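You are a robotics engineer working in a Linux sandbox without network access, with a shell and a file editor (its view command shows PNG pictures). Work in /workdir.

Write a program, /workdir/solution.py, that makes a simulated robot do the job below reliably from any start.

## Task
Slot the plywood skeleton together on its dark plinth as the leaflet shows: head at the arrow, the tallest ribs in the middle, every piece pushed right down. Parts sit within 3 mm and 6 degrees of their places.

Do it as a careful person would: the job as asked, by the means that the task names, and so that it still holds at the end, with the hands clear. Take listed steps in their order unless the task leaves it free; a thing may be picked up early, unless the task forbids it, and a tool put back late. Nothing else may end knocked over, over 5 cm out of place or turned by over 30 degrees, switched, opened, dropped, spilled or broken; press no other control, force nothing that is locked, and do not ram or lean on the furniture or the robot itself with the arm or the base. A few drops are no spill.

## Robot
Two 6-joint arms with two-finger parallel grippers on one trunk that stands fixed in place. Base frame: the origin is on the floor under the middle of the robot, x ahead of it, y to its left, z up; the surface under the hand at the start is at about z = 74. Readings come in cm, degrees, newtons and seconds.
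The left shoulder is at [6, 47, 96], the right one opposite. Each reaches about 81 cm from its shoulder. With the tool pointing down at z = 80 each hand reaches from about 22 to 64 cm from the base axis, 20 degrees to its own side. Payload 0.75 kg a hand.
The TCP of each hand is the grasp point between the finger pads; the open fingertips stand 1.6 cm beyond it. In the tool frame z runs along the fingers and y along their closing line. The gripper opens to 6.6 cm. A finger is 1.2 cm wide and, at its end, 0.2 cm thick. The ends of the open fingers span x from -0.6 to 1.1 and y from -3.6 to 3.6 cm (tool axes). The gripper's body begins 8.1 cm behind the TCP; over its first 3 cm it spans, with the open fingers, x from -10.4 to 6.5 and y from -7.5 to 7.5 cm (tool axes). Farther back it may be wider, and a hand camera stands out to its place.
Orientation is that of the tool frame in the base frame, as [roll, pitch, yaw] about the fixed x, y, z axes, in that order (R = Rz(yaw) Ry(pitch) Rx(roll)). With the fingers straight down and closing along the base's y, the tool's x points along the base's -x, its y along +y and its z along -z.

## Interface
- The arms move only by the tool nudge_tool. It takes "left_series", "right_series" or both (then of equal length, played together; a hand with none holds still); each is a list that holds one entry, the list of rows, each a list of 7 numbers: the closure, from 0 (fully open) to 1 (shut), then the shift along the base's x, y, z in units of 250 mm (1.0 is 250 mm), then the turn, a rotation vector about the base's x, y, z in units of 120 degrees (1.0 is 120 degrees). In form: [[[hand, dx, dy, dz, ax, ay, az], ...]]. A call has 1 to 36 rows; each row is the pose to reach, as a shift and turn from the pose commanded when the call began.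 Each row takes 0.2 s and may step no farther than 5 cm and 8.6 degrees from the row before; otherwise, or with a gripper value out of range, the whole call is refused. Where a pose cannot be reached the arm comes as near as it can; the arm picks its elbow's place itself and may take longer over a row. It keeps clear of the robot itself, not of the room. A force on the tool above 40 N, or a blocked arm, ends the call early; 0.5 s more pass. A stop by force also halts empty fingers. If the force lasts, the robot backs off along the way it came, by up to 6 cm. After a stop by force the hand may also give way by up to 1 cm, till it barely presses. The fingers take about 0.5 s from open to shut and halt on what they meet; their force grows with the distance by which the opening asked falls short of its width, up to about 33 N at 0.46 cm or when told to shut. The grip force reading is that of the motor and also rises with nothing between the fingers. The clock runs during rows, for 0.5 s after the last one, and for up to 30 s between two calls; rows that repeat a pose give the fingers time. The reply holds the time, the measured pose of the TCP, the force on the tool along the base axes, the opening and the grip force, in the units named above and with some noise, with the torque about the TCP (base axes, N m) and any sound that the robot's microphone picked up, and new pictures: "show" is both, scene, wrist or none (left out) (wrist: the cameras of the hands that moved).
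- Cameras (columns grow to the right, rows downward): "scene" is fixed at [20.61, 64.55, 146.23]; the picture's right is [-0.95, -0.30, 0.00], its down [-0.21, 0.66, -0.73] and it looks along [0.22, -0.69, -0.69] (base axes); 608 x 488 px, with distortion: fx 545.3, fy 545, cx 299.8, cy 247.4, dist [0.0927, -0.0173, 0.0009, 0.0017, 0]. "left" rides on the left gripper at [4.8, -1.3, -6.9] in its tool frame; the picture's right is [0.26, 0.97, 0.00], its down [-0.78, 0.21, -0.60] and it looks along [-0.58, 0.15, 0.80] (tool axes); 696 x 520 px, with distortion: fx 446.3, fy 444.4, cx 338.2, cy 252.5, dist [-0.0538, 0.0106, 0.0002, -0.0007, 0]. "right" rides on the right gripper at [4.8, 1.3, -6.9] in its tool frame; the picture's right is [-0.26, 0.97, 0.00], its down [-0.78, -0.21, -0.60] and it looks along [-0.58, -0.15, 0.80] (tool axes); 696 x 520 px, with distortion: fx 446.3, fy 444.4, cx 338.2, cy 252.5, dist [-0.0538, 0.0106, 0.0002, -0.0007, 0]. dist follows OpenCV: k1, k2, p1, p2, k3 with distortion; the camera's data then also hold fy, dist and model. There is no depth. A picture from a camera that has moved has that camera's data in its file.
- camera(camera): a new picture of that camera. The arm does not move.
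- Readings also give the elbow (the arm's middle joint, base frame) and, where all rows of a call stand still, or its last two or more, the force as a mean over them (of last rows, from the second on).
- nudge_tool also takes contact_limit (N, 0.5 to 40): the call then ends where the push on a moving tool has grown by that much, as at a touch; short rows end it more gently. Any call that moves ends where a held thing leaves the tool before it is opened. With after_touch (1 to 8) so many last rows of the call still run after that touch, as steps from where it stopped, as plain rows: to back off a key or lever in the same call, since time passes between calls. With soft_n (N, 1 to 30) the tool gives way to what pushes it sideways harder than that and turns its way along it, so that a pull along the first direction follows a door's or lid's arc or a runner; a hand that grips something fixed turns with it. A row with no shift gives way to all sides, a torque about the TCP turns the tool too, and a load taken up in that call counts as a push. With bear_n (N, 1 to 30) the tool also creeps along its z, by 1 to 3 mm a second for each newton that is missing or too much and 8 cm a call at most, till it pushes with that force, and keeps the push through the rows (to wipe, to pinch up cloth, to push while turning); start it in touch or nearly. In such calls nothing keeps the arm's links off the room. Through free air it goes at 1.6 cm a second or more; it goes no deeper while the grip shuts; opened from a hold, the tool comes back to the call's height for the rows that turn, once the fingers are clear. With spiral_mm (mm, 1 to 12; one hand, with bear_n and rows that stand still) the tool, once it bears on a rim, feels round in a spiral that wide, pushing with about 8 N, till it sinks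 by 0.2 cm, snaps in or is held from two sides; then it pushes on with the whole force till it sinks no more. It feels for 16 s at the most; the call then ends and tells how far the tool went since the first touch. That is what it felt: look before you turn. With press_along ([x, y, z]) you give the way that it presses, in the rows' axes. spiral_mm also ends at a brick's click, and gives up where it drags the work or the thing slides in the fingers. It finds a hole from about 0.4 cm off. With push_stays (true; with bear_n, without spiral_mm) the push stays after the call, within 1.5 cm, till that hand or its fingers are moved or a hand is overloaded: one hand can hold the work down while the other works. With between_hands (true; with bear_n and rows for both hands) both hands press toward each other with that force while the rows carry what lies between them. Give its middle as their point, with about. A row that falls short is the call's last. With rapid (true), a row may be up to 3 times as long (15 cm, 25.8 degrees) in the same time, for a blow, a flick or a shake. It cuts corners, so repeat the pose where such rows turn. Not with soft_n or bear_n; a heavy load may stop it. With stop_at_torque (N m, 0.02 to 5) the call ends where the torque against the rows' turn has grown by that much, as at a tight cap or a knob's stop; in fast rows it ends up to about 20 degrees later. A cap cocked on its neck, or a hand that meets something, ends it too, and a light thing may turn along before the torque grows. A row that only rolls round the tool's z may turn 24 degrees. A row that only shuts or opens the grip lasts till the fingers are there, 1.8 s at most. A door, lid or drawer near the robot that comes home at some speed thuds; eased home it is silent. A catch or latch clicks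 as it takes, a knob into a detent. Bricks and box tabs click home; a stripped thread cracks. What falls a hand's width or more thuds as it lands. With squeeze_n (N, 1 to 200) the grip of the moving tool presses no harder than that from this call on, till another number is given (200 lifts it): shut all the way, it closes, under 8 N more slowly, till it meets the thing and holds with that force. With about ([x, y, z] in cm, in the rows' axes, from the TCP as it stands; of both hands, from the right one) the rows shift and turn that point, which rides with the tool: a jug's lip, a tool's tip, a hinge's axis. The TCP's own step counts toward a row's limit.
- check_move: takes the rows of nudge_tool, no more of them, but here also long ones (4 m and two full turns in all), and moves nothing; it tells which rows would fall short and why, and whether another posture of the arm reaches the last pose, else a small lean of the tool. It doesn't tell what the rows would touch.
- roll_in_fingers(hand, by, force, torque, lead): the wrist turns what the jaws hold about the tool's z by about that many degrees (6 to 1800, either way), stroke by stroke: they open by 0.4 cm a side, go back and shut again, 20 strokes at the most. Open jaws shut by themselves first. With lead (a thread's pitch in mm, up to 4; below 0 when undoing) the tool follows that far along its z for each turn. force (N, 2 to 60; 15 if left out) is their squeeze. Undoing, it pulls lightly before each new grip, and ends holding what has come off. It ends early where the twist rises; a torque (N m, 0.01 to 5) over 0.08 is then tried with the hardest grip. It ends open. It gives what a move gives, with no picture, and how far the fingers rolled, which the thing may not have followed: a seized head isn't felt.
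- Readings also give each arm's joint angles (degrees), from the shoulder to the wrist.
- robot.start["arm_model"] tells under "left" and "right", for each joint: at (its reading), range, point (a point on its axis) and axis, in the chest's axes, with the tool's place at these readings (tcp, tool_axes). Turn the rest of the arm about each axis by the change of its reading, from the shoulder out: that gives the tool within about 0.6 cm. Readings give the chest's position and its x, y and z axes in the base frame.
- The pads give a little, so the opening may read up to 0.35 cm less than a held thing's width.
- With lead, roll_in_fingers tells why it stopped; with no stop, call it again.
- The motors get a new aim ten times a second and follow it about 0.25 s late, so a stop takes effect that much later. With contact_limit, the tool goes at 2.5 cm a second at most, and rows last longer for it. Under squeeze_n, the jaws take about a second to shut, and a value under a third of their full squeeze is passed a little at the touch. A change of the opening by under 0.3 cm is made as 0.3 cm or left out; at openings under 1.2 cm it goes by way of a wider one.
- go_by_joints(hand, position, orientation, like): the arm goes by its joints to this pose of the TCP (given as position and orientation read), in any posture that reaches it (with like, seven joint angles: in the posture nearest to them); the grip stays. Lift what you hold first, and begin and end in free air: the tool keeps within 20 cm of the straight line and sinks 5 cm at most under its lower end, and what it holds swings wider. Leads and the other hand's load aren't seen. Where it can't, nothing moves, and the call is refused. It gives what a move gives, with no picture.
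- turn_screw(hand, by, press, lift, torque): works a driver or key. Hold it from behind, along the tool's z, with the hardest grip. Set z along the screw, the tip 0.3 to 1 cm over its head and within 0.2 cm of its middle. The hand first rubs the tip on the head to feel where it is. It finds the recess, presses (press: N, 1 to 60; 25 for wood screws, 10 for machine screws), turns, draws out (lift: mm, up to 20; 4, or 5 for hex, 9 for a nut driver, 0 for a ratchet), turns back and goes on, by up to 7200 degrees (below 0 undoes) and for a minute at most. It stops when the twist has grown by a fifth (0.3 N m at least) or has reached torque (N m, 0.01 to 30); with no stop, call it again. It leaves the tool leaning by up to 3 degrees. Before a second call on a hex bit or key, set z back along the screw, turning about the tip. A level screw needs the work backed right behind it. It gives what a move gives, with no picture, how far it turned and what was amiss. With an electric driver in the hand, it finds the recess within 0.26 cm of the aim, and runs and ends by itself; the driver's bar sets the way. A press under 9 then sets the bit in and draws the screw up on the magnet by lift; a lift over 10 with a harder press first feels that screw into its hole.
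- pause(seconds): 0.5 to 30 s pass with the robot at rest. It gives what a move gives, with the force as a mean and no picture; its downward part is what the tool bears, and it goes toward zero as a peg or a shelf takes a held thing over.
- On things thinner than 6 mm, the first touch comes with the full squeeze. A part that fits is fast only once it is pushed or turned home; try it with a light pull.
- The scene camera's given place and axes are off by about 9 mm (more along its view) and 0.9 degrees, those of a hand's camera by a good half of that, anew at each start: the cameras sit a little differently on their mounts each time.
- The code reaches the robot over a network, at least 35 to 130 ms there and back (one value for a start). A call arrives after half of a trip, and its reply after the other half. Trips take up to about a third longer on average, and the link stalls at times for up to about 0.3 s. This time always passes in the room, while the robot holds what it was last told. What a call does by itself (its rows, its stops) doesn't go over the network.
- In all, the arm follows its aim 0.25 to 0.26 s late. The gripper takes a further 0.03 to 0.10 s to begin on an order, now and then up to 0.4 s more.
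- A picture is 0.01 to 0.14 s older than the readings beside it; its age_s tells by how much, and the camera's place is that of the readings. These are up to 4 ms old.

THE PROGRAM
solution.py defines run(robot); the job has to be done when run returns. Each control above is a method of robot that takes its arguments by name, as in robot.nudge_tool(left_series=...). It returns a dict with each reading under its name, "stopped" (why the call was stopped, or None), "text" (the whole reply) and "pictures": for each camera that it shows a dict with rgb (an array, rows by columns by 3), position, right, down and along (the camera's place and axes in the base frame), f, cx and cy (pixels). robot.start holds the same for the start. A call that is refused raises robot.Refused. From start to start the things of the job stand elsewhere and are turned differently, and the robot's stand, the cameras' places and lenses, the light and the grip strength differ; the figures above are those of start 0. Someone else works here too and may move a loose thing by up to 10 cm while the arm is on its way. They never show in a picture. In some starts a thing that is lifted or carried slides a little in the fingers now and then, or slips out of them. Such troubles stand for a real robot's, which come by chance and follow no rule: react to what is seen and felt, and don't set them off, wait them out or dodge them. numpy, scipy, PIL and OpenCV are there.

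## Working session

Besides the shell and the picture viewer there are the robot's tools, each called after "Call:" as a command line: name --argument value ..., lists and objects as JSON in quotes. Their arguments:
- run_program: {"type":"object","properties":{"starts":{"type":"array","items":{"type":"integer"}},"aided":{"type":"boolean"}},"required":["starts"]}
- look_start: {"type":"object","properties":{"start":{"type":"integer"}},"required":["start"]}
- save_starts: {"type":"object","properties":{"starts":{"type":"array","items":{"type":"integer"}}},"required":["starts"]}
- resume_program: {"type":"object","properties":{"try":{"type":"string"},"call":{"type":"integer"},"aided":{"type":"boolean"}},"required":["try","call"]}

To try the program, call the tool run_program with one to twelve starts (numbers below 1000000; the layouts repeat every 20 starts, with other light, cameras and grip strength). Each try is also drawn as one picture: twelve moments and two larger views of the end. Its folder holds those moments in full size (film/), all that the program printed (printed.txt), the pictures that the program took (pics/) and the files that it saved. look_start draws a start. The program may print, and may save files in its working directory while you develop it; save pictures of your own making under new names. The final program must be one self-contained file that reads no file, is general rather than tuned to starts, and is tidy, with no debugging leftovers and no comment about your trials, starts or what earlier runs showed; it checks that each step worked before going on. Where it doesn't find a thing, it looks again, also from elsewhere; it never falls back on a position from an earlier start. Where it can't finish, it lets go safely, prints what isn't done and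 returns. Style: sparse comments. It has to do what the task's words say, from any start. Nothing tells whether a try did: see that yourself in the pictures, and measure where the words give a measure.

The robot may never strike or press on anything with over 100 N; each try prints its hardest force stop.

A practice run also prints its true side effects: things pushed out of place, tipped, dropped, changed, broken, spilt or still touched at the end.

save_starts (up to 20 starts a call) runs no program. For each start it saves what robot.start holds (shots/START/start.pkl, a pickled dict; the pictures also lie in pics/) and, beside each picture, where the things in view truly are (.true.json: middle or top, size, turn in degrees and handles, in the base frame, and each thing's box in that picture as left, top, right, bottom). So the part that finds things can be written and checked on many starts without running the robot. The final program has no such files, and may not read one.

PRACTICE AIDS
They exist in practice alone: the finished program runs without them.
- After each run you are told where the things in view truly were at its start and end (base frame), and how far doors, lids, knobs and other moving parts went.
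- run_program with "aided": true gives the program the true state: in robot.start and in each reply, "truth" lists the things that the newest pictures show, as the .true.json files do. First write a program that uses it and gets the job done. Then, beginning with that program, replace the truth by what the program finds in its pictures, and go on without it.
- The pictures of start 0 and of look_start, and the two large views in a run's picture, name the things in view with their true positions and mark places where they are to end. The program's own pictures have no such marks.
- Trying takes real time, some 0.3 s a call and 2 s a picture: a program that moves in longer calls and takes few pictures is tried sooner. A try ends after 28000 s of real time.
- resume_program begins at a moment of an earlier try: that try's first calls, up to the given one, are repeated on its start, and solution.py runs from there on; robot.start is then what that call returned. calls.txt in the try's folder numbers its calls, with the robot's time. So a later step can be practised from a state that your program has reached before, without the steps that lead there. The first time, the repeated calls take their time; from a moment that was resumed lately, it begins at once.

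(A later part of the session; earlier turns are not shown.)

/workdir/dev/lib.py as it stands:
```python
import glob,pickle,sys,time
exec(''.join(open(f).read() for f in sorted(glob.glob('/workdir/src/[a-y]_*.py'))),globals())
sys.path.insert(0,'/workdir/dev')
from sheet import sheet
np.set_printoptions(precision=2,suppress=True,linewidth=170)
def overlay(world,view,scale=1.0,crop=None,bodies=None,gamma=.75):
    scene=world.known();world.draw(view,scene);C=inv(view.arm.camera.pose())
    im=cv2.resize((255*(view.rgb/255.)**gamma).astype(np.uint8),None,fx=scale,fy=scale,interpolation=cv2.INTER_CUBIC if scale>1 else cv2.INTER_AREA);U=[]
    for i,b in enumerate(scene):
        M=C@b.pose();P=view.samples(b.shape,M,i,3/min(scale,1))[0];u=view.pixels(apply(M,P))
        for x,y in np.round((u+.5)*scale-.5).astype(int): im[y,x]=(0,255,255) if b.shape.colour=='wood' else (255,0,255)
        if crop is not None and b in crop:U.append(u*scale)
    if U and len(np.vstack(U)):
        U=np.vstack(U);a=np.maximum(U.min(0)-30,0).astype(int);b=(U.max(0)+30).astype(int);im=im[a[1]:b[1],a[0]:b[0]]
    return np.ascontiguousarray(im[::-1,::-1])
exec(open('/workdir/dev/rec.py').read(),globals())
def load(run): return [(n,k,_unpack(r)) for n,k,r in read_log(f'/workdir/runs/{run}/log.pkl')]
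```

View /workdir/tmp/b.png

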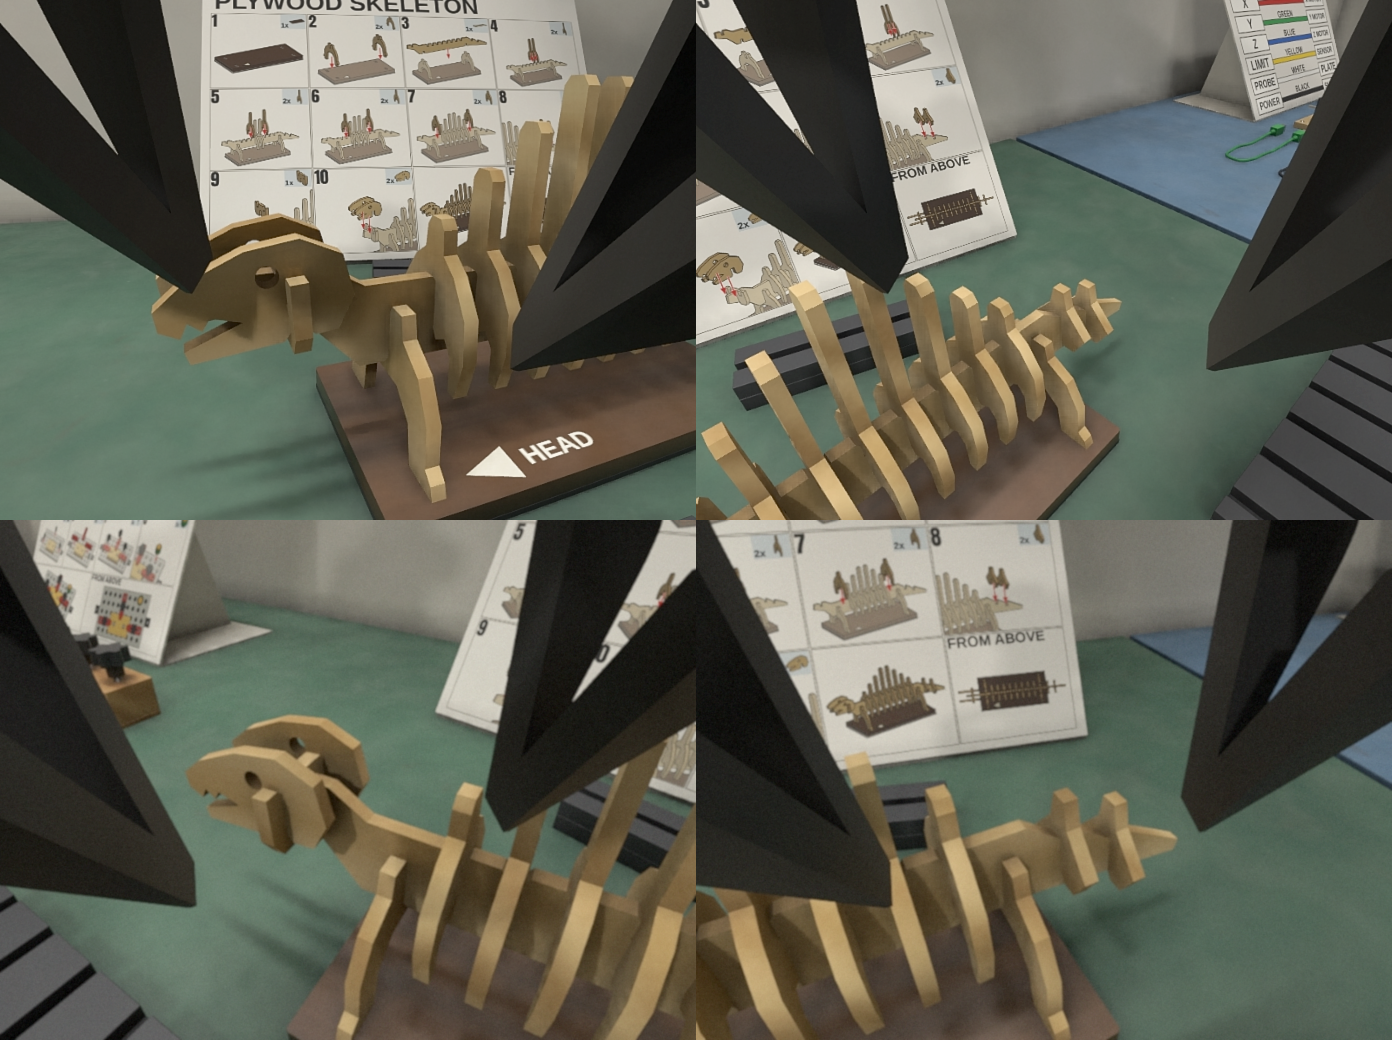

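Call:
run_program --starts '[160,161,162,163,164,165,166]'

```text
start 160: the program ran to its end; ended at 1044 s after 646 calls; force stops 0; side effects: none; picture: runs/053_start160/film.png
truly, at the start (base frame, cm): dark plinth middle [47.2, -5.7, 74.7], turned -96.0 degrees; pair of legs middle [32.9, 1.0, 78.0], turned -89.0 degrees; pair of legs middle [33.2, -9.5, 78.0], turned -94.0 degrees; backbone middle [59.1, -8.3, 77.0], turned -88.0 degrees; shortest rib middle [32.4, 19.0, 78.0], turned -89.0 degrees; short rib middle [32.3, -23.9, 78.9], turned -94.0 degrees; tall rib middle [32.7, 8.2, 79.8], turned -89.0 degrees; tallest rib middle [32.3, 26.2, 80.7], turned -89.0 degrees; tallest rib middle [32.7, -16.7, 80.7], turned -94.0 degrees; tall rib middle [32.0, -27.5, 79.8], turned -94.0 degrees; short rib middle [32.6, 11.8, 78.9], turned -89.0 degrees; shortest rib middle [32.8, 4.6, 78.0], turned -89.0 degrees; tail bone middle [32.3, 22.6, 76.5], turned -89.0 degrees; tail bone middle [32.5, -20.3, 76.5], turned -94.0 degrees; neck crosspiece middle [33.0, -13.1, 75.9], turned -94.0 degrees; skull half middle [32.5, 15.4, 76.3], turned 1.0 degrees
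truly, at the end (base frame, cm): dark plinth middle [47.2, -5.7, 74.7], turned -96.0 degrees; pair of legs middle [48.1, 3.3, 78.0], turned -96.0 degrees; pair of legs middle [46.3, -14.6, 78.0], turned -96.0 degrees; backbone middle [47.1, -6.8, 80.8], turned -96.0 degrees; shortest rib middle [47.8, 1.3, 81.5], turned -96.0 degrees; short rib middle [46.7, -10.6, 82.4], turned -96.0 degrees; tall rib middle [47.5, -2.7, 83.3], turned -96.0 degrees; tallest rib middle [47.3, -4.6, 84.2], turned -96.0 degrees; tallest rib middle [47.1, -6.7, 84.2], turned -96.0 degrees; tall rib middle [46.9, -8.7, 83.3], turned -96.0 degrees; short rib middle [47.7, -0.7, 82.4], turned -96.0 degrees; shortest rib middle [46.5, -12.6, 81.5], turned -96.0 degrees; tail bone middle [46.0, -17.2, 81.2], turned -96.0 degrees; tail bone middle [45.8, -19.6, 80.2], turned -96.0 degrees; neck crosspiece middle [48.5, 7.7, 82.6], turned -96.0 degrees; skull half middle [47.2, 9.0, 83.3], turned -96.0 degrees
The skeleton is complete.

start 161: the program ran to its end; ended at 1095 s after 686 calls; force stops 0; side effects: none; picture: runs/053_start161/film.png
truly, at the start (base frame, cm): dark plinth middle [42.8, -9.0, 74.7], turned -87.0 degrees; pair of legs middle [27.5, -5.7, 78.0], turned -92.0 degrees; pair of legs middle [28.4, -13.0, 78.0], turned -90.0 degrees; backbone middle [53.8, -4.4, 77.0], turned -95.0 degrees; shortest rib middle [28.0, 12.3, 78.0], turned -92.0 degrees; short rib middle [28.3, -27.4, 78.9], turned -90.0 degrees; tall rib middle [27.7, 1.5, 79.8], turned -92.0 degrees; tallest rib middle [28.2, 19.5, 80.7], turned -92.0 degrees; tallest rib middle [28.4, -20.2, 80.7], turned -90.0 degrees; tall rib middle [28.3, -31.0, 79.8], turned -90.0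 degrees; short rib middle [27.8, 5.1, 78.9], turned -92.0 degrees; shortest rib middle [27.6, -2.1, 78.0], turned -92.0 degrees; tail bone middle [28.1, 15.9, 76.5], turned -92.0 degrees; tail bone middle [28.4, -23.8, 76.5], turned -90.0 degrees; neck crosspiece middle [28.4, -16.6, 75.9], turned -90.0 degrees; skull half middle [27.9, 8.7, 76.3], turned -2.0 degrees
truly, at the end (base frame, cm): dark plinth middle [42.8, -9.0, 74.7], turned -87.0 degrees; pair of legs middle [42.4, 0.0, 78.0], turned -87.0 degrees; pair of legs middle [43.2, -18.0, 78.0], turned -87.0 degrees; backbone middle [42.8, -10.2, 80.8], turned -87.0 degrees; shortest rib middle [43.1, -16.0, 81.5], turned 93.0 degrees; short rib middle [43.0, -14.0, 82.4], turned -87.0 degrees; tall rib middle [42.9, -12.0, 83.3], turned -87.0 degrees; tallest rib middle [42.7, -8.0, 84.2], turned -87.0 degrees; tallest rib middle [42.8, -10.0, 84.2], turned -87.0 degrees; tall rib middle [42.7, -6.0, 83.3], turned -88.0 degrees; short rib middle [42.6, -4.0, 82.4], turned -87.0 degrees; shortest rib middle [42.5, -2.0, 81.5], turned 91.0 degrees; tail bone middle [43.3, -20.6, 81.2], turned -87.0 degrees; tail bone middle [43.4, -23.0, 80.2], turned -87.0 degrees; neck crosspiece middle [42.2, 4.4, 82.6], turned -87.0 degrees; skull half middle [40.7, 5.5, 83.3], turned -87.0 degrees
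The skeleton is complete.

start 162: the program ran to its end; ended at 1031 s after 653 calls; force stops 0; side effects: none; picture: runs/053_start162/film.png
truly, at the start (base frame, cm): dark plinth middle [51.9, -4.1, 74.7], turned -89.0 degrees; pair of legs middle [36.8, -6.5, 78.0], turned -90.0 degrees; pair of legs middle [37.6, -12.2, 78.0], turned -86.0 degrees; backbone middle [63.2, -8.5, 77.0], turned -83.0 degrees; shortest rib middle [36.8, 11.5, 78.0], turned -90.0 degrees; short rib middle [38.6, -26.6, 78.9], turned -86.0 degrees; tall rib middle [36.8, 0.7, 79.8], turned -90.0 degrees; tallest rib middle [36.8, 18.7, 80.7], turned -90.0 degrees; tallest rib middle [38.1, -19.4, 80.7], turned -86.0 degrees; tall rib middle [38.8, -30.2, 79.8], turned -86.0 degrees; short rib middle [36.8, 4.3, 78.9], turned -90.0 degrees; shortest rib middle [36.8, -2.9, 78.0], turned -90.0 degrees; tail bone middle [36.8, 15.1, 76.5], turned -90.0 degrees; tail bone middle [38.4, -23.0, 76.5], turned -86.0 degrees; neck crosspiece middle [37.9, -15.8, 75.9], turned -86.0 degrees; skull half middle [36.8, 7.9, 76.3], turned 0.0 degrees
truly, at the end (base frame, cm): dark plinth middle [51.9, -4.1, 74.7], turned -89.0 degrees; pair of legs middle [51.7, 4.9, 78.0], turned -88.0 degrees; pair of legs middle [52.1, -13.1, 78.0], turned -89.0 degrees; backbone middle [51.9, -5.3, 80.8], turned -88.0 degrees; shortest rib middle [51.7, 2.9, 81.5], turned -88.0 degrees; short rib middle [51.8, 0.9, 82.4], turned -89.0 degrees; tall rib middle [52.0, -7.1, 83.3], turned -89.0 degrees; tallest rib middle [51.9, -3.1, 84.2], turned -89.0 degrees; tallest rib middle [51.9, -5.1, 84.2], turned -89.0 degrees; tall rib middle [51.8, -1.1, 83.3], turned -89.0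 degrees; short rib middle [52.0, -9.1, 82.4], turned -89.0 degrees; shortest rib middle [52.1, -11.1, 81.5], turned -88.0 degrees; tail bone middle [52.2, -15.7, 81.2], turned -88.0 degrees; tail bone middle [52.3, -18.1, 80.2], turned -89.0 degrees; neck crosspiece middle [51.6, 9.3, 82.6], turned -88.0 degrees; skull half middle [50.1, 10.5, 83.3], turned -88.0 degrees
The skeleton is complete.

start 163: the program ran to its end; ended at 998 s after 618 calls; force stops 0; side effects: none; picture: runs/053_start163/film.png
truly, at the start (base frame, cm): dark plinth middle [41.6, 5.8, 74.7], turned -86.0 degrees; pair of legs middle [28.4, 14.2, 78.0], turned -88.0 degrees; pair of legs middle [26.5, -3.1, 78.0], turned -90.0 degrees; backbone middle [58.0, 7.8, 77.0], turned -99.0 degrees; shortest rib middle [27.7, 32.2, 78.0], turned -88.0 degrees; short rib middle [26.4, -17.5, 78.9], turned -90.0 degrees; tall rib middle [28.1, 21.4, 79.8], turned -88.0 degrees; tallest rib middle [27.4, 39.4, 80.7], turned -88.0 degrees; tallest rib middle [26.4, -10.3, 80.7], turned -90.0 degrees; tall rib middle [26.4, -21.1, 79.8], turned -90.0 degrees; short rib middle [28.0, 25.0, 78.9], turned -88.0 degrees; shortest rib middle [28.2, 17.8, 78.0], turned -88.0 degrees; tail bone middle [27.6, 35.8, 76.5], turned -88.0 degrees; tail bone middle [26.4, -13.9, 76.5], turned -90.0 degrees; neck crosspiece middle [26.5, -6.7, 75.9], turned -90.0 degrees; skull half middle [27.8, 28.6, 76.3], turned 2.0 degrees
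truly, at the end (base frame, cm): dark plinth middle [41.6, 5.8, 74.7], turned -86.0 degrees; pair of legs middle [41.0, 14.8, 78.0], turned -86.0 degrees; pair of legs middle [42.1, -3.2, 78.0], turned -86.0 degrees; backbone middle [41.6, 4.6, 80.8], turned -86.0 degrees; shortest rib middle [42.0, -1.2, 81.5], turned 94.0 degrees; short rib middle [41.9, 0.8, 82.4], turned -86.0 degrees; tall rib middle [41.4, 8.8, 83.3], turned -86.0 degrees; tallest rib middle [41.5, 6.9, 84.2], turned -86.0 degrees; tallest rib middle [41.6, 4.8, 84.2], turned -87.0 degrees; tall rib middle [41.8, 2.8, 83.3], turned -86.0 degrees; short rib middle [41.3, 10.8, 82.4], turned -86.0 degrees; shortest rib middle [41.1, 12.8, 81.5], turned 93.0 degrees; tail bone middle [42.3, -5.8, 81.2], turned -87.0 degrees; tail bone middle [42.4, -8.1, 80.2], turned -86.0 degrees; neck crosspiece middle [40.7, 19.2, 82.6], turned -86.0 degrees; skull half middle [42.0, 20.5, 83.3], turned -86.0 degrees
The skeleton is complete.

start 164: the program ran to its end; ended at 1086 s after 655 calls; force stops 0; side effects: none; picture: runs/053_start164/film.png
truly, at the start (base frame, cm): dark plinth middle [48.8, 11.8, 74.7], turned -94.0 degrees; pair of legs middle [34.0, 18.9, 78.0], turned -92.0 degrees; pair of legs middle [33.5, 2.6, 78.0], turned -87.0 degrees; backbone middle [58.8, 7.8, 77.0], turned -90.0 degrees; shortest rib middle [34.6, 36.9, 78.0], turned -92.0 degrees; short rib middle [34.3, -11.7, 78.9], turned -87.0 degrees; tall rib middle [34.2, 26.1, 79.8], turned -92.0 degrees; tallest rib middle [34.9, 44.1, 80.7], turned -92.0 degrees; tallest rib middle [33.9, -4.5, 80.7], turned -87.0 degrees; tall rib middle [34.6, -15.3, 79.8], turned -87.0 degrees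; short rib middle [34.4, 29.7, 78.9], turned -92.0 degrees; shortest rib middle [34.1, 22.5, 78.0], turned -92.0 degrees; tail bone middle [34.8, 40.5, 76.5], turned -92.0 degrees; tail bone middle [34.1, -8.1, 76.5], turned -87.0 degrees; neck crosspiece middle [33.7, -0.9, 75.9], turned -87.0 degrees; skull half middle [34.5, 33.3, 76.3], turned -2.0 degrees
truly, at the end (base frame, cm): dark plinth middle [48.8, 11.8, 74.7], turned -94.0 degrees; pair of legs middle [49.5, 20.8, 78.0], turned -94.0 degrees; pair of legs middle [48.1, 2.8, 78.0], turned -94.0 degrees; backbone middle [48.7, 10.6, 80.8], turned -94.0 degrees; shortest rib middle [48.2, 4.9, 81.5], turned -94.0 degrees; short rib middle [48.4, 6.8, 82.4], turned -94.0 degrees; tall rib middle [49.0, 14.8, 83.3], turned -94.0 degrees; tallest rib middle [48.8, 12.8, 84.2], turned -94.0 degrees; tallest rib middle [48.7, 10.8, 84.2], turned -94.0 degrees; tall rib middle [48.5, 8.8, 83.3], turned -94.0 degrees; short rib middle [49.2, 16.8, 82.4], turned -94.0 degrees; shortest rib middle [49.3, 18.8, 81.5], turned -94.0 degrees; tail bone middle [47.9, 0.3, 81.2], turned -94.0 degrees; tail bone middle [47.7, -2.1, 80.2], turned -94.0 degrees; neck crosspiece middle [49.8, 25.2, 82.6], turned -94.0 degrees; skull half middle [51.3, 26.3, 83.3], turned -94.0 degrees
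The skeleton is complete.

start 165: the program ran to its end; ended at 1079 s after 680 calls; force stops 0; side effects: none; picture: runs/053_start165/film.png
truly, at the start (base frame, cm): dark plinth middle [43.5, -4.3, 74.7], turned -87.0 degrees; pair of legs middle [44.1, 11.9, 78.0], turned -70.0 degrees; pair of legs middle [28.4, -6.4, 78.0], turned -95.0 degrees; backbone middle [55.5, -0.1, 77.0], turned -88.0 degrees; shortest rib middle [37.9, 28.8, 78.0], turned -70.0 degrees; short rib middle [27.1, -20.8, 78.9], turned -95.0 degrees; tall rib middle [41.6, 18.7, 79.8], turned -70.0 degrees; tallest rib middle [35.5, 35.6, 80.7], turned -70.0 degrees; tallest rib middle [27.8, -13.6, 80.7], turned -95.0 degrees; tall rib middle [26.8, -24.4, 79.8], turned -95.0 degrees; short rib middle [40.4, 22.1, 78.9], turned -70.0 degrees; shortest rib middle [42.8, 15.3, 78.0], turned -70.0 degrees; tail bone middle [36.7, 32.2, 76.5], turned -70.0 degrees; tail bone middle [27.4, -17.2, 76.5], turned -95.0 degrees; neck crosspiece middle [28.1, -10.0, 75.9], turned -95.0 degrees; skull half middle [39.1, 25.4, 76.3], turned 20.0 degrees
truly, at the end (base frame, cm): dark plinth middle [43.5, -4.3, 74.7], turned -87.0 degrees; pair of legs middle [43.1, 4.7, 78.0], turned -87.0 degrees; pair of legs middle [43.9, -13.3, 78.0], turned -88.0 degrees; backbone middle [43.6, -5.5, 80.8], turned -88.0 degrees; shortest rib middle [43.2, 2.6, 81.5], turned -88.0 degrees; short rib middle [43.8, -9.3, 82.4], turned -88.0 degrees; tall rib middle [43.4, -1.4, 83.3], turned -88.0 degrees; tallest rib middle [43.5, -3.3, 84.2], turned -87.0 degrees; tallest rib middle [43.6, -5.3, 84.2], turned -88.0 degrees; tall rib middle [43.7, -7.3, 83.3], turned -88.0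 degrees; short rib middle [43.3, 0.6, 82.4], turned -87.0 degrees; shortest rib middle [43.8, -11.3, 81.5], turned 92.0 degrees; tail bone middle [44.0, -15.9, 81.2], turned -88.0 degrees; tail bone middle [44.1, -18.3, 80.2], turned -88.0 degrees; neck crosspiece middle [43.0, 9.0, 82.6], turned -88.0 degrees; skull half middle [44.3, 10.3, 83.3], turned -88.0 degrees
The skeleton is complete.

start 166: the program ran to its end; ended at 1060 s after 692 calls; force stops 0; side effects: none; picture: runs/053_start166/film.png
truly, at the start (base frame, cm): dark plinth middle [48.3, -4.2, 74.7], turned -85.0 degrees; pair of legs middle [33.5, 0.4, 78.0], turned -95.0 degrees; pair of legs middle [33.2, -9.5, 78.0], turned -94.0 degrees; backbone middle [59.2, -3.1, 77.0], turned -84.0 degrees; shortest rib middle [34.9, 18.3, 78.0], turned -95.0 degrees; short rib middle [32.2, -23.9, 78.9], turned -94.0 degrees; tall rib middle [34.0, 7.5, 79.8], turned -95.0 degrees; tallest rib middle [35.5, 25.5, 80.7], turned -95.0 degrees; tallest rib middle [32.7, -16.7, 80.7], turned -94.0 degrees; tall rib middle [31.9, -27.5, 79.8], turned -94.0 degrees; short rib middle [34.3, 11.1, 78.9], turned -95.0 degrees; shortest rib middle [33.7, 3.9, 78.0], turned -95.0 degrees; tail bone middle [35.2, 21.9, 76.5], turned -95.0 degrees; tail bone middle [32.4, -20.3, 76.5], turned -94.0 degrees; neck crosspiece middle [32.9, -13.1, 75.9], turned -94.0 degrees; skull half middle [34.6, 14.7, 76.3], turned -5.0 degrees
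truly, at the end (base frame, cm): dark plinth middle [48.3, -4.2, 74.7], turned -85.0 degrees; pair of legs middle [47.5, 4.8, 78.0], turned -85.0 degrees; pair of legs middle [49.2, -13.1, 78.0], turned -85.0 degrees; backbone middle [48.4, -5.3, 80.8], turned -85.0 degrees; shortest rib middle [47.7, 2.8, 81.5], turned -85.0 degrees; short rib middle [48.8, -9.1, 82.4], turned -85.0 degrees; tall rib middle [48.6, -7.1, 83.3], turned -85.0 degrees; tallest rib middle [48.3, -3.1, 84.2], turned -85.0 degrees; tallest rib middle [48.4, -5.1, 84.2], turned -85.0 degrees; tall rib middle [48.1, -1.1, 83.3], turned -85.0 degrees; short rib middle [47.9, 0.8, 82.4], turned -85.0 degrees; shortest rib middle [49.0, -11.1, 81.5], turned -85.0 degrees; tail bone middle [49.4, -15.7, 81.2], turned -85.0 degrees; tail bone middle [49.6, -18.1, 80.2], turned -85.0 degrees; neck crosspiece middle [47.1, 9.2, 82.6], turned -84.0 degrees; skull half middle [45.6, 10.3, 83.3], turned -84.0 degrees
The skeleton is complete.
```

```bash
cd /workdir; python dev/measure.py '053*'
```

```text
053_start160 views 4 least fit 0.91@0 mm 1.2@15 deg 2.9@13 skulls [-0.4 -5.5  0.2] [-0.9 -5.8 -0. ] [5.5 5.9]
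053_start161 views 4 least fit 0.86@6 mm 2.2@6 deg 2.8@13 skulls [ 0.1 -5.3 -0.2] [-0.  -5.5 -0.6] [5.3 5.5]
053_start162 views 4 least fit 0.69@7 mm 1.3@6 deg 4.1@7 skulls [-0.5 -5.1  0.5] [-1.  -5.5 -0.1] [5.1 5.6]
053_start163 views 4 least fit 0.91@14 mm 1.1@15 deg 3.2@13 skulls [ 0.4 -5.5  0. ] [ 0.6 -5.5  0.3] [5.5 5.6]
053_start164 views 4 least fit 0.84@10 mm 0.8@15 deg 2.6@13 skulls [-0.2 -5.2  0.6] [ 0.1 -5.   0.7] [5.2 5.1]
053_start165 views 4 least fit 0.87@2 mm 1.0@11 deg 3.3@13 skulls [ 0.9 -5.4  0. ] [ 0.9 -5.6 -0. ] [5.5 5.6]
053_start166 views 4 least fit 0.92@2 mm 0.9@12 deg 3.3@13 skulls [-0.1 -5.5  0.1] [-0.  -5.5 -0.2] [5.5 5.5]
```

View /workdir/tmp/a.png

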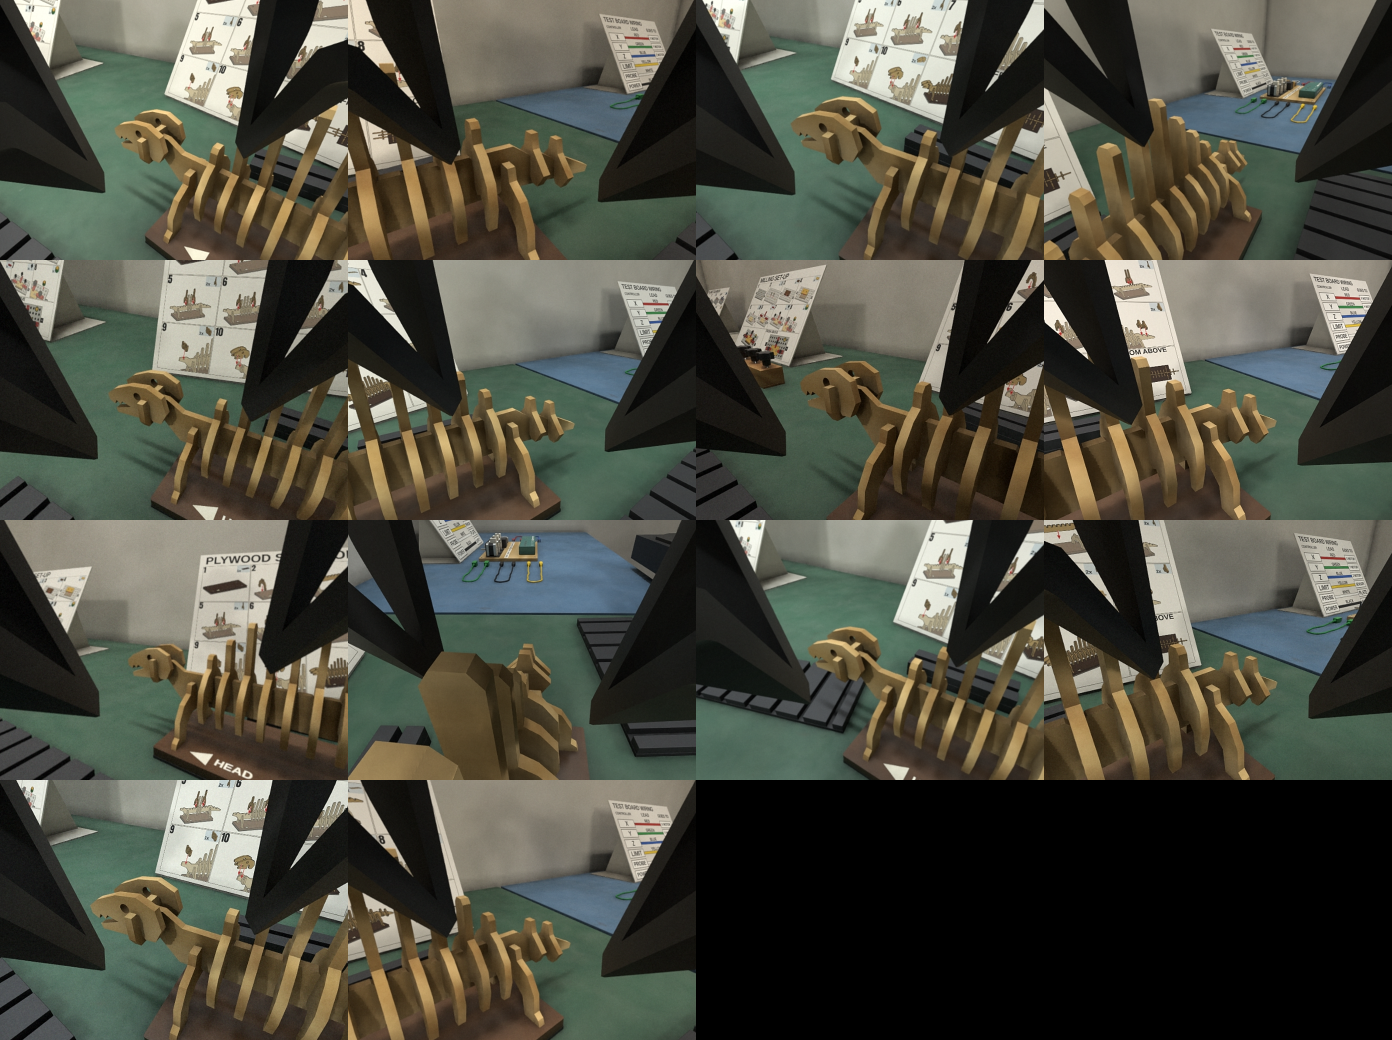

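Call:
run_program --starts '[167,168,169,170,171,172]'

```text
start 167: the program ran to its end; ended at 1119 s after 656 calls; force stops 0; side effects: none; picture: runs/054_start167/film.png
truly, at the start (base frame, cm): dark plinth middle [42.2, 5.4, 74.7], turned -97.0 degrees; pair of legs middle [28.3, 11.6, 78.0], turned -90.0 degrees; pair of legs middle [27.4, -3.0, 78.0], turned -93.0 degrees; backbone middle [55.4, 12.6, 77.0], turned -104.0 degrees; shortest rib middle [28.5, 29.6, 78.0], turned -90.0 degrees; short rib middle [26.7, -17.4, 78.9], turned -93.0 degrees; tall rib middle [28.4, 18.8, 79.8], turned -90.0 degrees; tallest rib middle [28.5, 36.8, 80.7], turned -90.0 degrees; tallest rib middle [27.0, -10.2, 80.7], turned -93.0 degrees; tall rib middle [26.5, -21.0, 79.8], turned -93.0 degrees; short rib middle [28.4, 22.4, 78.9], turned -90.0 degrees; shortest rib middle [28.4, 15.2, 78.0], turned -90.0 degrees; tail bone middle [28.5, 33.2, 76.5], turned -90.0 degrees; tail bone middle [26.9, -13.8, 76.5], turned -93.0 degrees; neck crosspiece middle [27.2, -6.6, 75.9], turned -93.0 degrees; skull half middle [28.4, 26.0, 76.3], turned 0.0 degrees
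truly, at the end (base frame, cm): dark plinth middle [42.2, 5.4, 74.7], turned -97.0 degrees; pair of legs middle [41.1, -3.5, 78.0], turned -97.0 degrees; pair of legs middle [43.3, 14.4, 78.0], turned -97.0 degrees; backbone middle [42.1, 4.2, 80.8], turned -97.0 degrees; shortest rib middle [43.1, 12.4, 81.5], turned -97.0 degrees; short rib middle [41.6, 0.5, 82.4], turned -97.0 degrees; tall rib middle [42.6, 8.4, 83.3], turned -97.0 degrees; tallest rib middle [42.4, 6.4, 84.2], turned -97.0 degrees; tallest rib middle [42.1, 4.4, 84.2], turned -97.0 degrees; tall rib middle [41.9, 2.5, 83.3], turned -97.0 degrees; short rib middle [42.8, 10.4, 82.4], turned -97.0 degrees; shortest rib middle [41.4, -1.5, 81.5], turned 83.0 degrees; tail bone middle [40.8, -6.1, 81.2], turned -98.0 degrees; tail bone middle [40.5, -8.5, 80.2], turned -97.0 degrees; neck crosspiece middle [43.9, 18.7, 82.6], turned -97.0 degrees; skull half middle [42.6, 20.1, 83.3], turned -97.0 degrees
The skeleton is complete.

start 168: the program ran to its end; ended at 1136 s after 674 calls; force stops 0; side effects: none; picture: runs/054_start168/film.png
truly, at the start (base frame, cm): dark plinth middle [43.3, 5.8, 74.7], turned -97.0 degrees; pair of legs middle [26.5, 12.1, 78.0], turned -93.0 degrees; pair of legs middle [27.0, 3.8, 78.0], turned -85.0 degrees; backbone middle [56.4, 4.8, 77.0], turned -87.0 degrees; shortest rib middle [27.5, 30.0, 78.0], turned -93.0 degrees; short rib middle [28.1, -10.6, 78.9], turned -85.0 degrees; tall rib middle [26.9, 19.2, 79.8], turned -93.0 degrees; tallest rib middle [27.8, 37.2, 80.7], turned -93.0 degrees; tallest rib middle [27.5, -3.4, 80.7], turned -85.0 degrees; tall rib middle [28.4, -14.1, 79.8], turned -85.0 degrees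; short rib middle [27.1, 22.8, 78.9], turned -93.0 degrees; shortest rib middle [26.7, 15.7, 78.0], turned -93.0 degrees; tail bone middle [27.7, 33.6, 76.5], turned -93.0 degrees; tail bone middle [27.8, -7.0, 76.5], turned -85.0 degrees; neck crosspiece middle [27.2, 0.2, 75.9], turned -85.0 degrees; skull half middle [27.2, 26.4, 76.3], turned -3.0 degrees
truly, at the end (base frame, cm): dark plinth middle [43.3, 5.8, 74.7], turned -97.0 degrees; pair of legs middle [44.4, 14.7, 78.0], turned -97.0 degrees; pair of legs middle [42.3, -3.1, 78.0], turned -97.0 degrees; backbone middle [43.2, 4.6, 80.8], turned -97.0 degrees; shortest rib middle [44.1, 12.8, 81.5], turned -97.0 degrees; short rib middle [42.7, 0.8, 82.4], turned -97.0 degrees; tall rib middle [43.7, 8.8, 83.3], turned -97.0 degrees; tallest rib middle [43.2, 4.8, 84.2], turned -97.0 degrees; tallest rib middle [43.4, 6.8, 84.2], turned -97.0 degrees; tall rib middle [43.0, 2.8, 83.3], turned -97.0 degrees; short rib middle [43.9, 10.8, 82.4], turned -97.0 degrees; shortest rib middle [42.5, -1.2, 81.5], turned 84.0 degrees; tail bone middle [42.0, -5.8, 81.2], turned -96.0 degrees; tail bone middle [41.7, -8.1, 80.2], turned -97.0 degrees; neck crosspiece middle [44.8, 19.1, 82.6], turned -94.0 degrees; skull half middle [43.5, 20.4, 83.3], turned -94.0 degrees
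The skeleton is complete.

start 169: the program ran to its end; ended at 1076 s after 647 calls; force stops 0; side effects: none; picture: runs/054_start169/film.png
truly, at the start (base frame, cm): dark plinth middle [47.5, -13.7, 74.7], turned -99.0 degrees; pair of legs middle [33.4, -2.1, 78.0], turned -91.0 degrees; pair of legs middle [32.0, -9.8, 78.0], turned -91.0 degrees; backbone middle [58.8, -12.2, 77.0], turned -90.0 degrees; shortest rib middle [33.9, 15.9, 78.0], turned -91.0 degrees; short rib middle [31.7, -24.2, 78.9], turned -91.0 degrees; tall rib middle [33.6, 5.1, 79.8], turned -91.0 degrees; tallest rib middle [34.0, 23.1, 80.7], turned -91.0 degrees; tallest rib middle [31.8, -17.0, 80.7], turned -91.0 degrees; tall rib middle [31.6, -27.8, 79.8], turned -91.0 degrees; short rib middle [33.7, 8.7, 78.9], turned -91.0 degrees; shortest rib middle [33.5, 1.5, 78.0], turned -91.0 degrees; tail bone middle [34.0, 19.5, 76.5], turned -91.0 degrees; tail bone middle [31.7, -20.6, 76.5], turned -91.0 degrees; neck crosspiece middle [31.9, -13.4, 75.9], turned -91.0 degrees; skull half middle [33.7, 12.3, 76.3], turned -1.0 degrees
truly, at the end (base frame, cm): dark plinth middle [47.6, -13.7, 74.7], turned -99.0 degrees; pair of legs middle [46.1, -22.6, 78.0], turned -99.0 degrees; pair of legs middle [49.0, -4.8, 78.0], turned -99.0 degrees; backbone middle [47.4, -14.9, 80.8], turned -99.0 degrees; shortest rib middle [48.7, -6.8, 81.5], turned -99.0 degrees; short rib middle [46.8, -18.6, 82.4], turned -99.0 degrees; tall rib middle [48.0, -10.7, 83.3], turned -99.0 degrees; tallest rib middle [47.7, -12.7, 84.2], turned -99.0 degrees; tallest rib middle [47.4, -14.7, 84.2], turned -99.0 degrees; tall rib middle [47.1, -16.7, 83.3], turned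 -99.0 degrees; short rib middle [48.3, -8.8, 82.4], turned -99.0 degrees; shortest rib middle [46.4, -20.6, 81.5], turned -99.0 degrees; tail bone middle [45.7, -25.1, 81.2], turned -99.0 degrees; tail bone middle [45.3, -27.5, 80.2], turned -99.0 degrees; neck crosspiece middle [49.7, -0.5, 82.6], turned -99.0 degrees; skull half middle [48.5, 1.0, 83.3], turned -99.0 degrees
The skeleton is complete.

start 170: the program ran to its end; ended at 1366 s after 828 calls; force stops 0; side effects: none; picture: runs/054_start170/film.png
truly, at the start (base frame, cm): dark plinth middle [48.8, -6.3, 74.7], turned -95.0 degrees; pair of legs middle [32.4, -8.4, 78.0], turned -94.0 degrees; pair of legs middle [34.9, -20.5, 78.0], turned -92.0 degrees; backbone middle [60.0, -12.3, 77.0], turned -93.0 degrees; shortest rib middle [33.7, 9.6, 78.0], turned -94.0 degrees; short rib middle [34.5, -34.9, 78.9], turned -92.0 degrees; tall rib middle [32.9, -1.2, 79.8], turned -94.0 degrees; tallest rib middle [34.2, 16.8, 80.7], turned -94.0 degrees; tallest rib middle [34.7, -27.7, 80.7], turned -92.0 degrees; tall rib middle [34.4, -38.5, 79.8], turned -92.0 degrees; short rib middle [33.2, 2.4, 78.9], turned -94.0 degrees; shortest rib middle [32.7, -4.8, 78.0], turned -94.0 degrees; tail bone middle [33.9, 13.2, 76.5], turned -94.0 degrees; tail bone middle [34.6, -31.3, 76.5], turned -92.0 degrees; neck crosspiece middle [34.8, -24.1, 75.9], turned -92.0 degrees; skull half middle [33.4, 6.0, 76.3], turned -4.0 degrees
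truly, at the end (base frame, cm): dark plinth middle [48.8, -6.3, 74.7], turned -95.0 degrees; pair of legs middle [49.6, 2.6, 78.0], turned -95.0 degrees; pair of legs middle [48.0, -15.3, 78.0], turned -95.0 degrees; backbone middle [48.6, -7.5, 80.8], turned -95.0 degrees; shortest rib middle [49.4, 0.7, 81.5], turned -95.0 degrees; short rib middle [49.2, -1.3, 82.4], turned -95.0 degrees; tall rib middle [48.5, -9.3, 83.3], turned -95.0 degrees; tallest rib middle [48.8, -5.3, 84.2], turned -95.0 degrees; tallest rib middle [48.7, -7.3, 84.2], turned -95.0 degrees; tall rib middle [49.0, -3.3, 83.3], turned -95.0 degrees; short rib middle [48.3, -11.3, 82.4], turned -95.0 degrees; shortest rib middle [48.1, -13.3, 81.5], turned -95.0 degrees; tail bone middle [47.7, -17.9, 81.2], turned -95.0 degrees; tail bone middle [47.5, -20.2, 80.2], turned -95.0 degrees; neck crosspiece middle [49.9, 7.0, 82.6], turned -95.0 degrees; skull half middle [48.6, 8.4, 83.3], turned -95.0 degrees
Trouble: the skull half does not sit in its place.
Trouble: the skull half or its place does not show where it should.
The skeleton is complete.

start 171: the program ran to its end; ended at 1084 s after 665 calls; force stops 0; side effects: none; picture: runs/054_start171/film.png
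truly, at the start (base frame, cm): dark plinth middle [48.1, -12.0, 74.7], turned -82.0 degrees; pair of legs middle [32.9, -5.4, 78.0], turned -89.0 degrees; pair of legs middle [34.7, -12.2, 78.0], turned -98.0 degrees; backbone middle [59.8, -4.4, 77.0], turned -82.0 degrees; shortest rib middle [32.5, 12.6, 78.0], turned -89.0 degrees; short rib middle [32.7, -26.5, 78.9], turned -98.0 degrees; tall rib middle [32.7, 1.8, 79.8], turned -89.0 degrees; tallest rib middle [32.4, 19.7, 80.7], turned -89.0 degrees; tallest rib middle [33.7, -19.3, 80.7], turned -98.0 degrees; tall rib middle [32.2, -30.0, 79.8], turned -98.0 degrees; short rib middle [32.6, 5.4, 78.9], turned -89.0 degrees; shortest rib middle [32.8, -1.8, 78.0], turned -89.0 degrees; tail bone middle [32.4, 16.2, 76.5], turned -89.0 degrees; tail bone middle [33.2, -22.9, 76.5], turned -98.0 degrees; neck crosspiece middle [34.2, -15.8, 75.9], turned -98.0 degrees; skull half middle [32.5, 9.0, 76.3], turned 1.0 degrees
truly, at the end (base frame, cm): dark plinth middle [48.1, -12.0, 74.7], turned -82.0 degrees; pair of legs middle [49.4, -20.9, 78.0], turned -82.0 degrees; pair of legs middle [46.8, -3.1, 78.0], turned -82.0 degrees; backbone middle [48.3, -13.1, 80.8], turned -82.0 degrees; shortest rib middle [47.1, -5.0, 81.5], turned -82.0 degrees; short rib middle [48.8, -16.9, 82.4], turned -82.0 degrees; tall rib middle [47.7, -9.0, 83.3], turned -82.0 degrees; tallest rib middle [48.0, -11.0, 84.2], turned -82.0 degrees; tallest rib middle [48.3, -12.9, 84.2], turned -82.0 degrees; tall rib middle [48.5, -14.9, 83.3], turned -82.0 degrees; short rib middle [47.4, -7.0, 82.4], turned -82.0 degrees; shortest rib middle [49.1, -18.9, 81.5], turned -82.0 degrees; tail bone middle [49.8, -23.4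, 81.2], turned -82.0 degrees; tail bone middle [50.1, -25.8, 80.2], turned -82.0 degrees; neck crosspiece middle [46.2, 1.3, 82.6], turned -82.0 degrees; skull half middle [44.6, 2.3, 83.3], turned -81.0 degrees
The skeleton is complete.

start 172: the program ran to its end; ended at 1126 s after 684 calls; force stops 0; side effects: none; picture: runs/054_start172/film.png
truly, at the start (base frame, cm): dark plinth middle [42.1, 0.5, 74.7], turned -83.0 degrees; pair of legs middle [28.2, 0.8, 78.0], turned -91.0 degrees; pair of legs middle [27.1, -8.2, 78.0], turned -89.0 degrees; backbone middle [55.0, 3.6, 77.0], turned -85.0 degrees; shortest rib middle [28.7, 18.8, 78.0], turned -91.0 degrees; short rib middle [27.3, -22.6, 78.9], turned -89.0 degrees; tall rib middle [28.4, 8.0, 79.8], turned -91.0 degrees; tallest rib middle [28.9, 26.0, 80.7], turned -91.0 degrees; tallest rib middle [27.2, -15.4, 80.7], turned -89.0 degrees; tall rib middle [27.3, -26.2, 79.8], turned -89.0 degrees; short rib middle [28.5, 11.6, 78.9], turned -91.0 degrees; shortest rib middle [28.3, 4.4, 78.0], turned -91.0 degrees; tail bone middle [28.8, 22.4, 76.5], turned -91.0 degrees; tail bone middle [27.2, -19.0, 76.5], turned -89.0 degrees; neck crosspiece middle [27.2, -11.8, 75.9], turned -89.0 degrees; skull half middle [28.5, 15.2, 76.3], turned -1.0 degrees
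truly, at the end (base frame, cm): dark plinth middle [42.1, 0.5, 74.7], turned -83.0 degrees; pair of legs middle [41.1, 9.4, 78.0], turned -83.0 degrees; pair of legs middle [43.2, -8.4, 78.0], turned -83.0 degrees; backbone middle [42.3, -0.7, 80.8], turned -83.0 degrees; shortest rib middle [41.3, 7.5, 81.5], turned 97.0 degrees; short rib middle [42.8, -4.4, 82.4], turned -83.0 degrees; tall rib middle [41.8, 3.5, 83.3], turned -83.0 degrees; tallest rib middle [42.0, 1.5, 84.2], turned -83.0 degrees; tallest rib middle [42.3, -0.5, 84.2], turned -83.0 degrees; tall rib middle [42.5, -2.5, 83.3], turned -83.0 degrees; short rib middle [41.5, 5.5, 82.4], turned -83.0 degrees; shortest rib middle [43.0, -6.5, 81.5], turned 97.0 degrees; tail bone middle [43.6, -11.0, 81.2], turned -83.0 degrees; tail bone middle [43.8, -13.4, 80.2], turned -83.0 degrees; neck crosspiece middle [40.5, 13.8, 82.6], turned -84.0 degrees; skull half middle [41.8, 15.1, 83.3], turned -84.0 degrees
The skeleton is complete.
```

```bash
cd /workdir; python dev/measure.py '054*'; ls dev; cat dev/x_drop.py
```

```text
054_start167 views 4 least fit 0.88@5 mm 1.1@15 deg 3.1@13 skulls [-0.9 -5.5  0.5] [-0.3 -5.5  0.5] [5.6 5.5]
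054_start168 views 4 least fit 0.87@13 mm 1.8@3 deg 3.0@13 skulls [ 0.1 -3.8  2.5] [-0.5 -3.6  1.9] [4.5 4.1]
054_start169 views 4 least fit 0.86@7 mm 1.0@13 deg 2.8@13 skulls [-0.5 -5.3  0.3] [ 1.6 -5.3  0.2] [5.3 5.6]
054_start170 views 4 least fit 0.88@3 mm 1.4@13 deg 2.8@13 skulls [-0.7 -5.1  0.2] [-1.3 -5.2 -0. ] [5.1 5.4]
054_start171 views 4 least fit 0.86@15 mm 1.2@14 deg 3.0@13 skulls [-0.8 -5.3  0.5] [ 0.1 -5.5  0.5] [5.3 5.5]
054_start172 views 4 least fit 0.91@2 mm 0.7@12 deg 2.6@13 skulls [-0.2 -4.2  0.5] [ 1.4 -4.7 -0.6] [4.2 4.9]
arm1.py
base.py
blocks.py
cal14.py
cs.py
dump.py
e1.py
e2.py
e3.py
e4.py
e5.py
e6.py
e7.py
ed.py
final.py
fingerfit.py
fric0.py
glides.py
gripstats.py
kin.py
kin2.py
kinfit0.py
kk.sh
lib.py
measure.py
mk.sh
models0.py
off.py
offsurvey.py
raw.py
rec.py
redump.py
shapefit.py
sheet.py
slides.py
state.py
strays.py
synth.py
tr.sh
trace.py
vis0.py
x_drop.py
x_fin.py
x_stop.py
@wrap(Fitting, 'arrive')
def _(old, f):
    if not hasattr(Dbg, 'rnd'):
        Dbg.rnd = np.random.default_rng(int(os.getcwd().split('start')[-1]) + SALT); Dbg.drops = set(Dbg.rnd.choice(16, DROPS, replace=False))
    k = sum(bool(p.part) for p in Dbg.job.places)
    if k not in Dbg.drops: return old(f)
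    Dbg.drops.remove(k); arm = f.arm
    above = first_free(arm, [f.hand(f.lead + h, *f.slant) for h in np.arange(1.5, 30)], Room(arm, alone=True), arm.cloud(), 0.9)
    make_way(arm, [above]); path = free_way(arm, above); n = int(len(path) * Dbg.rnd.uniform(0, 1))
    if n: arm.glide(path[:n])
    print('TESTDROP', f.part.name, F(f.part.pose()[:3, 3], 0))
    arm.jaws(arm.gap + 1.2); arm.play([arm.aim] * 3); arm.jaws(0)
    raise Trouble('test drop stayed in the fingers')
```

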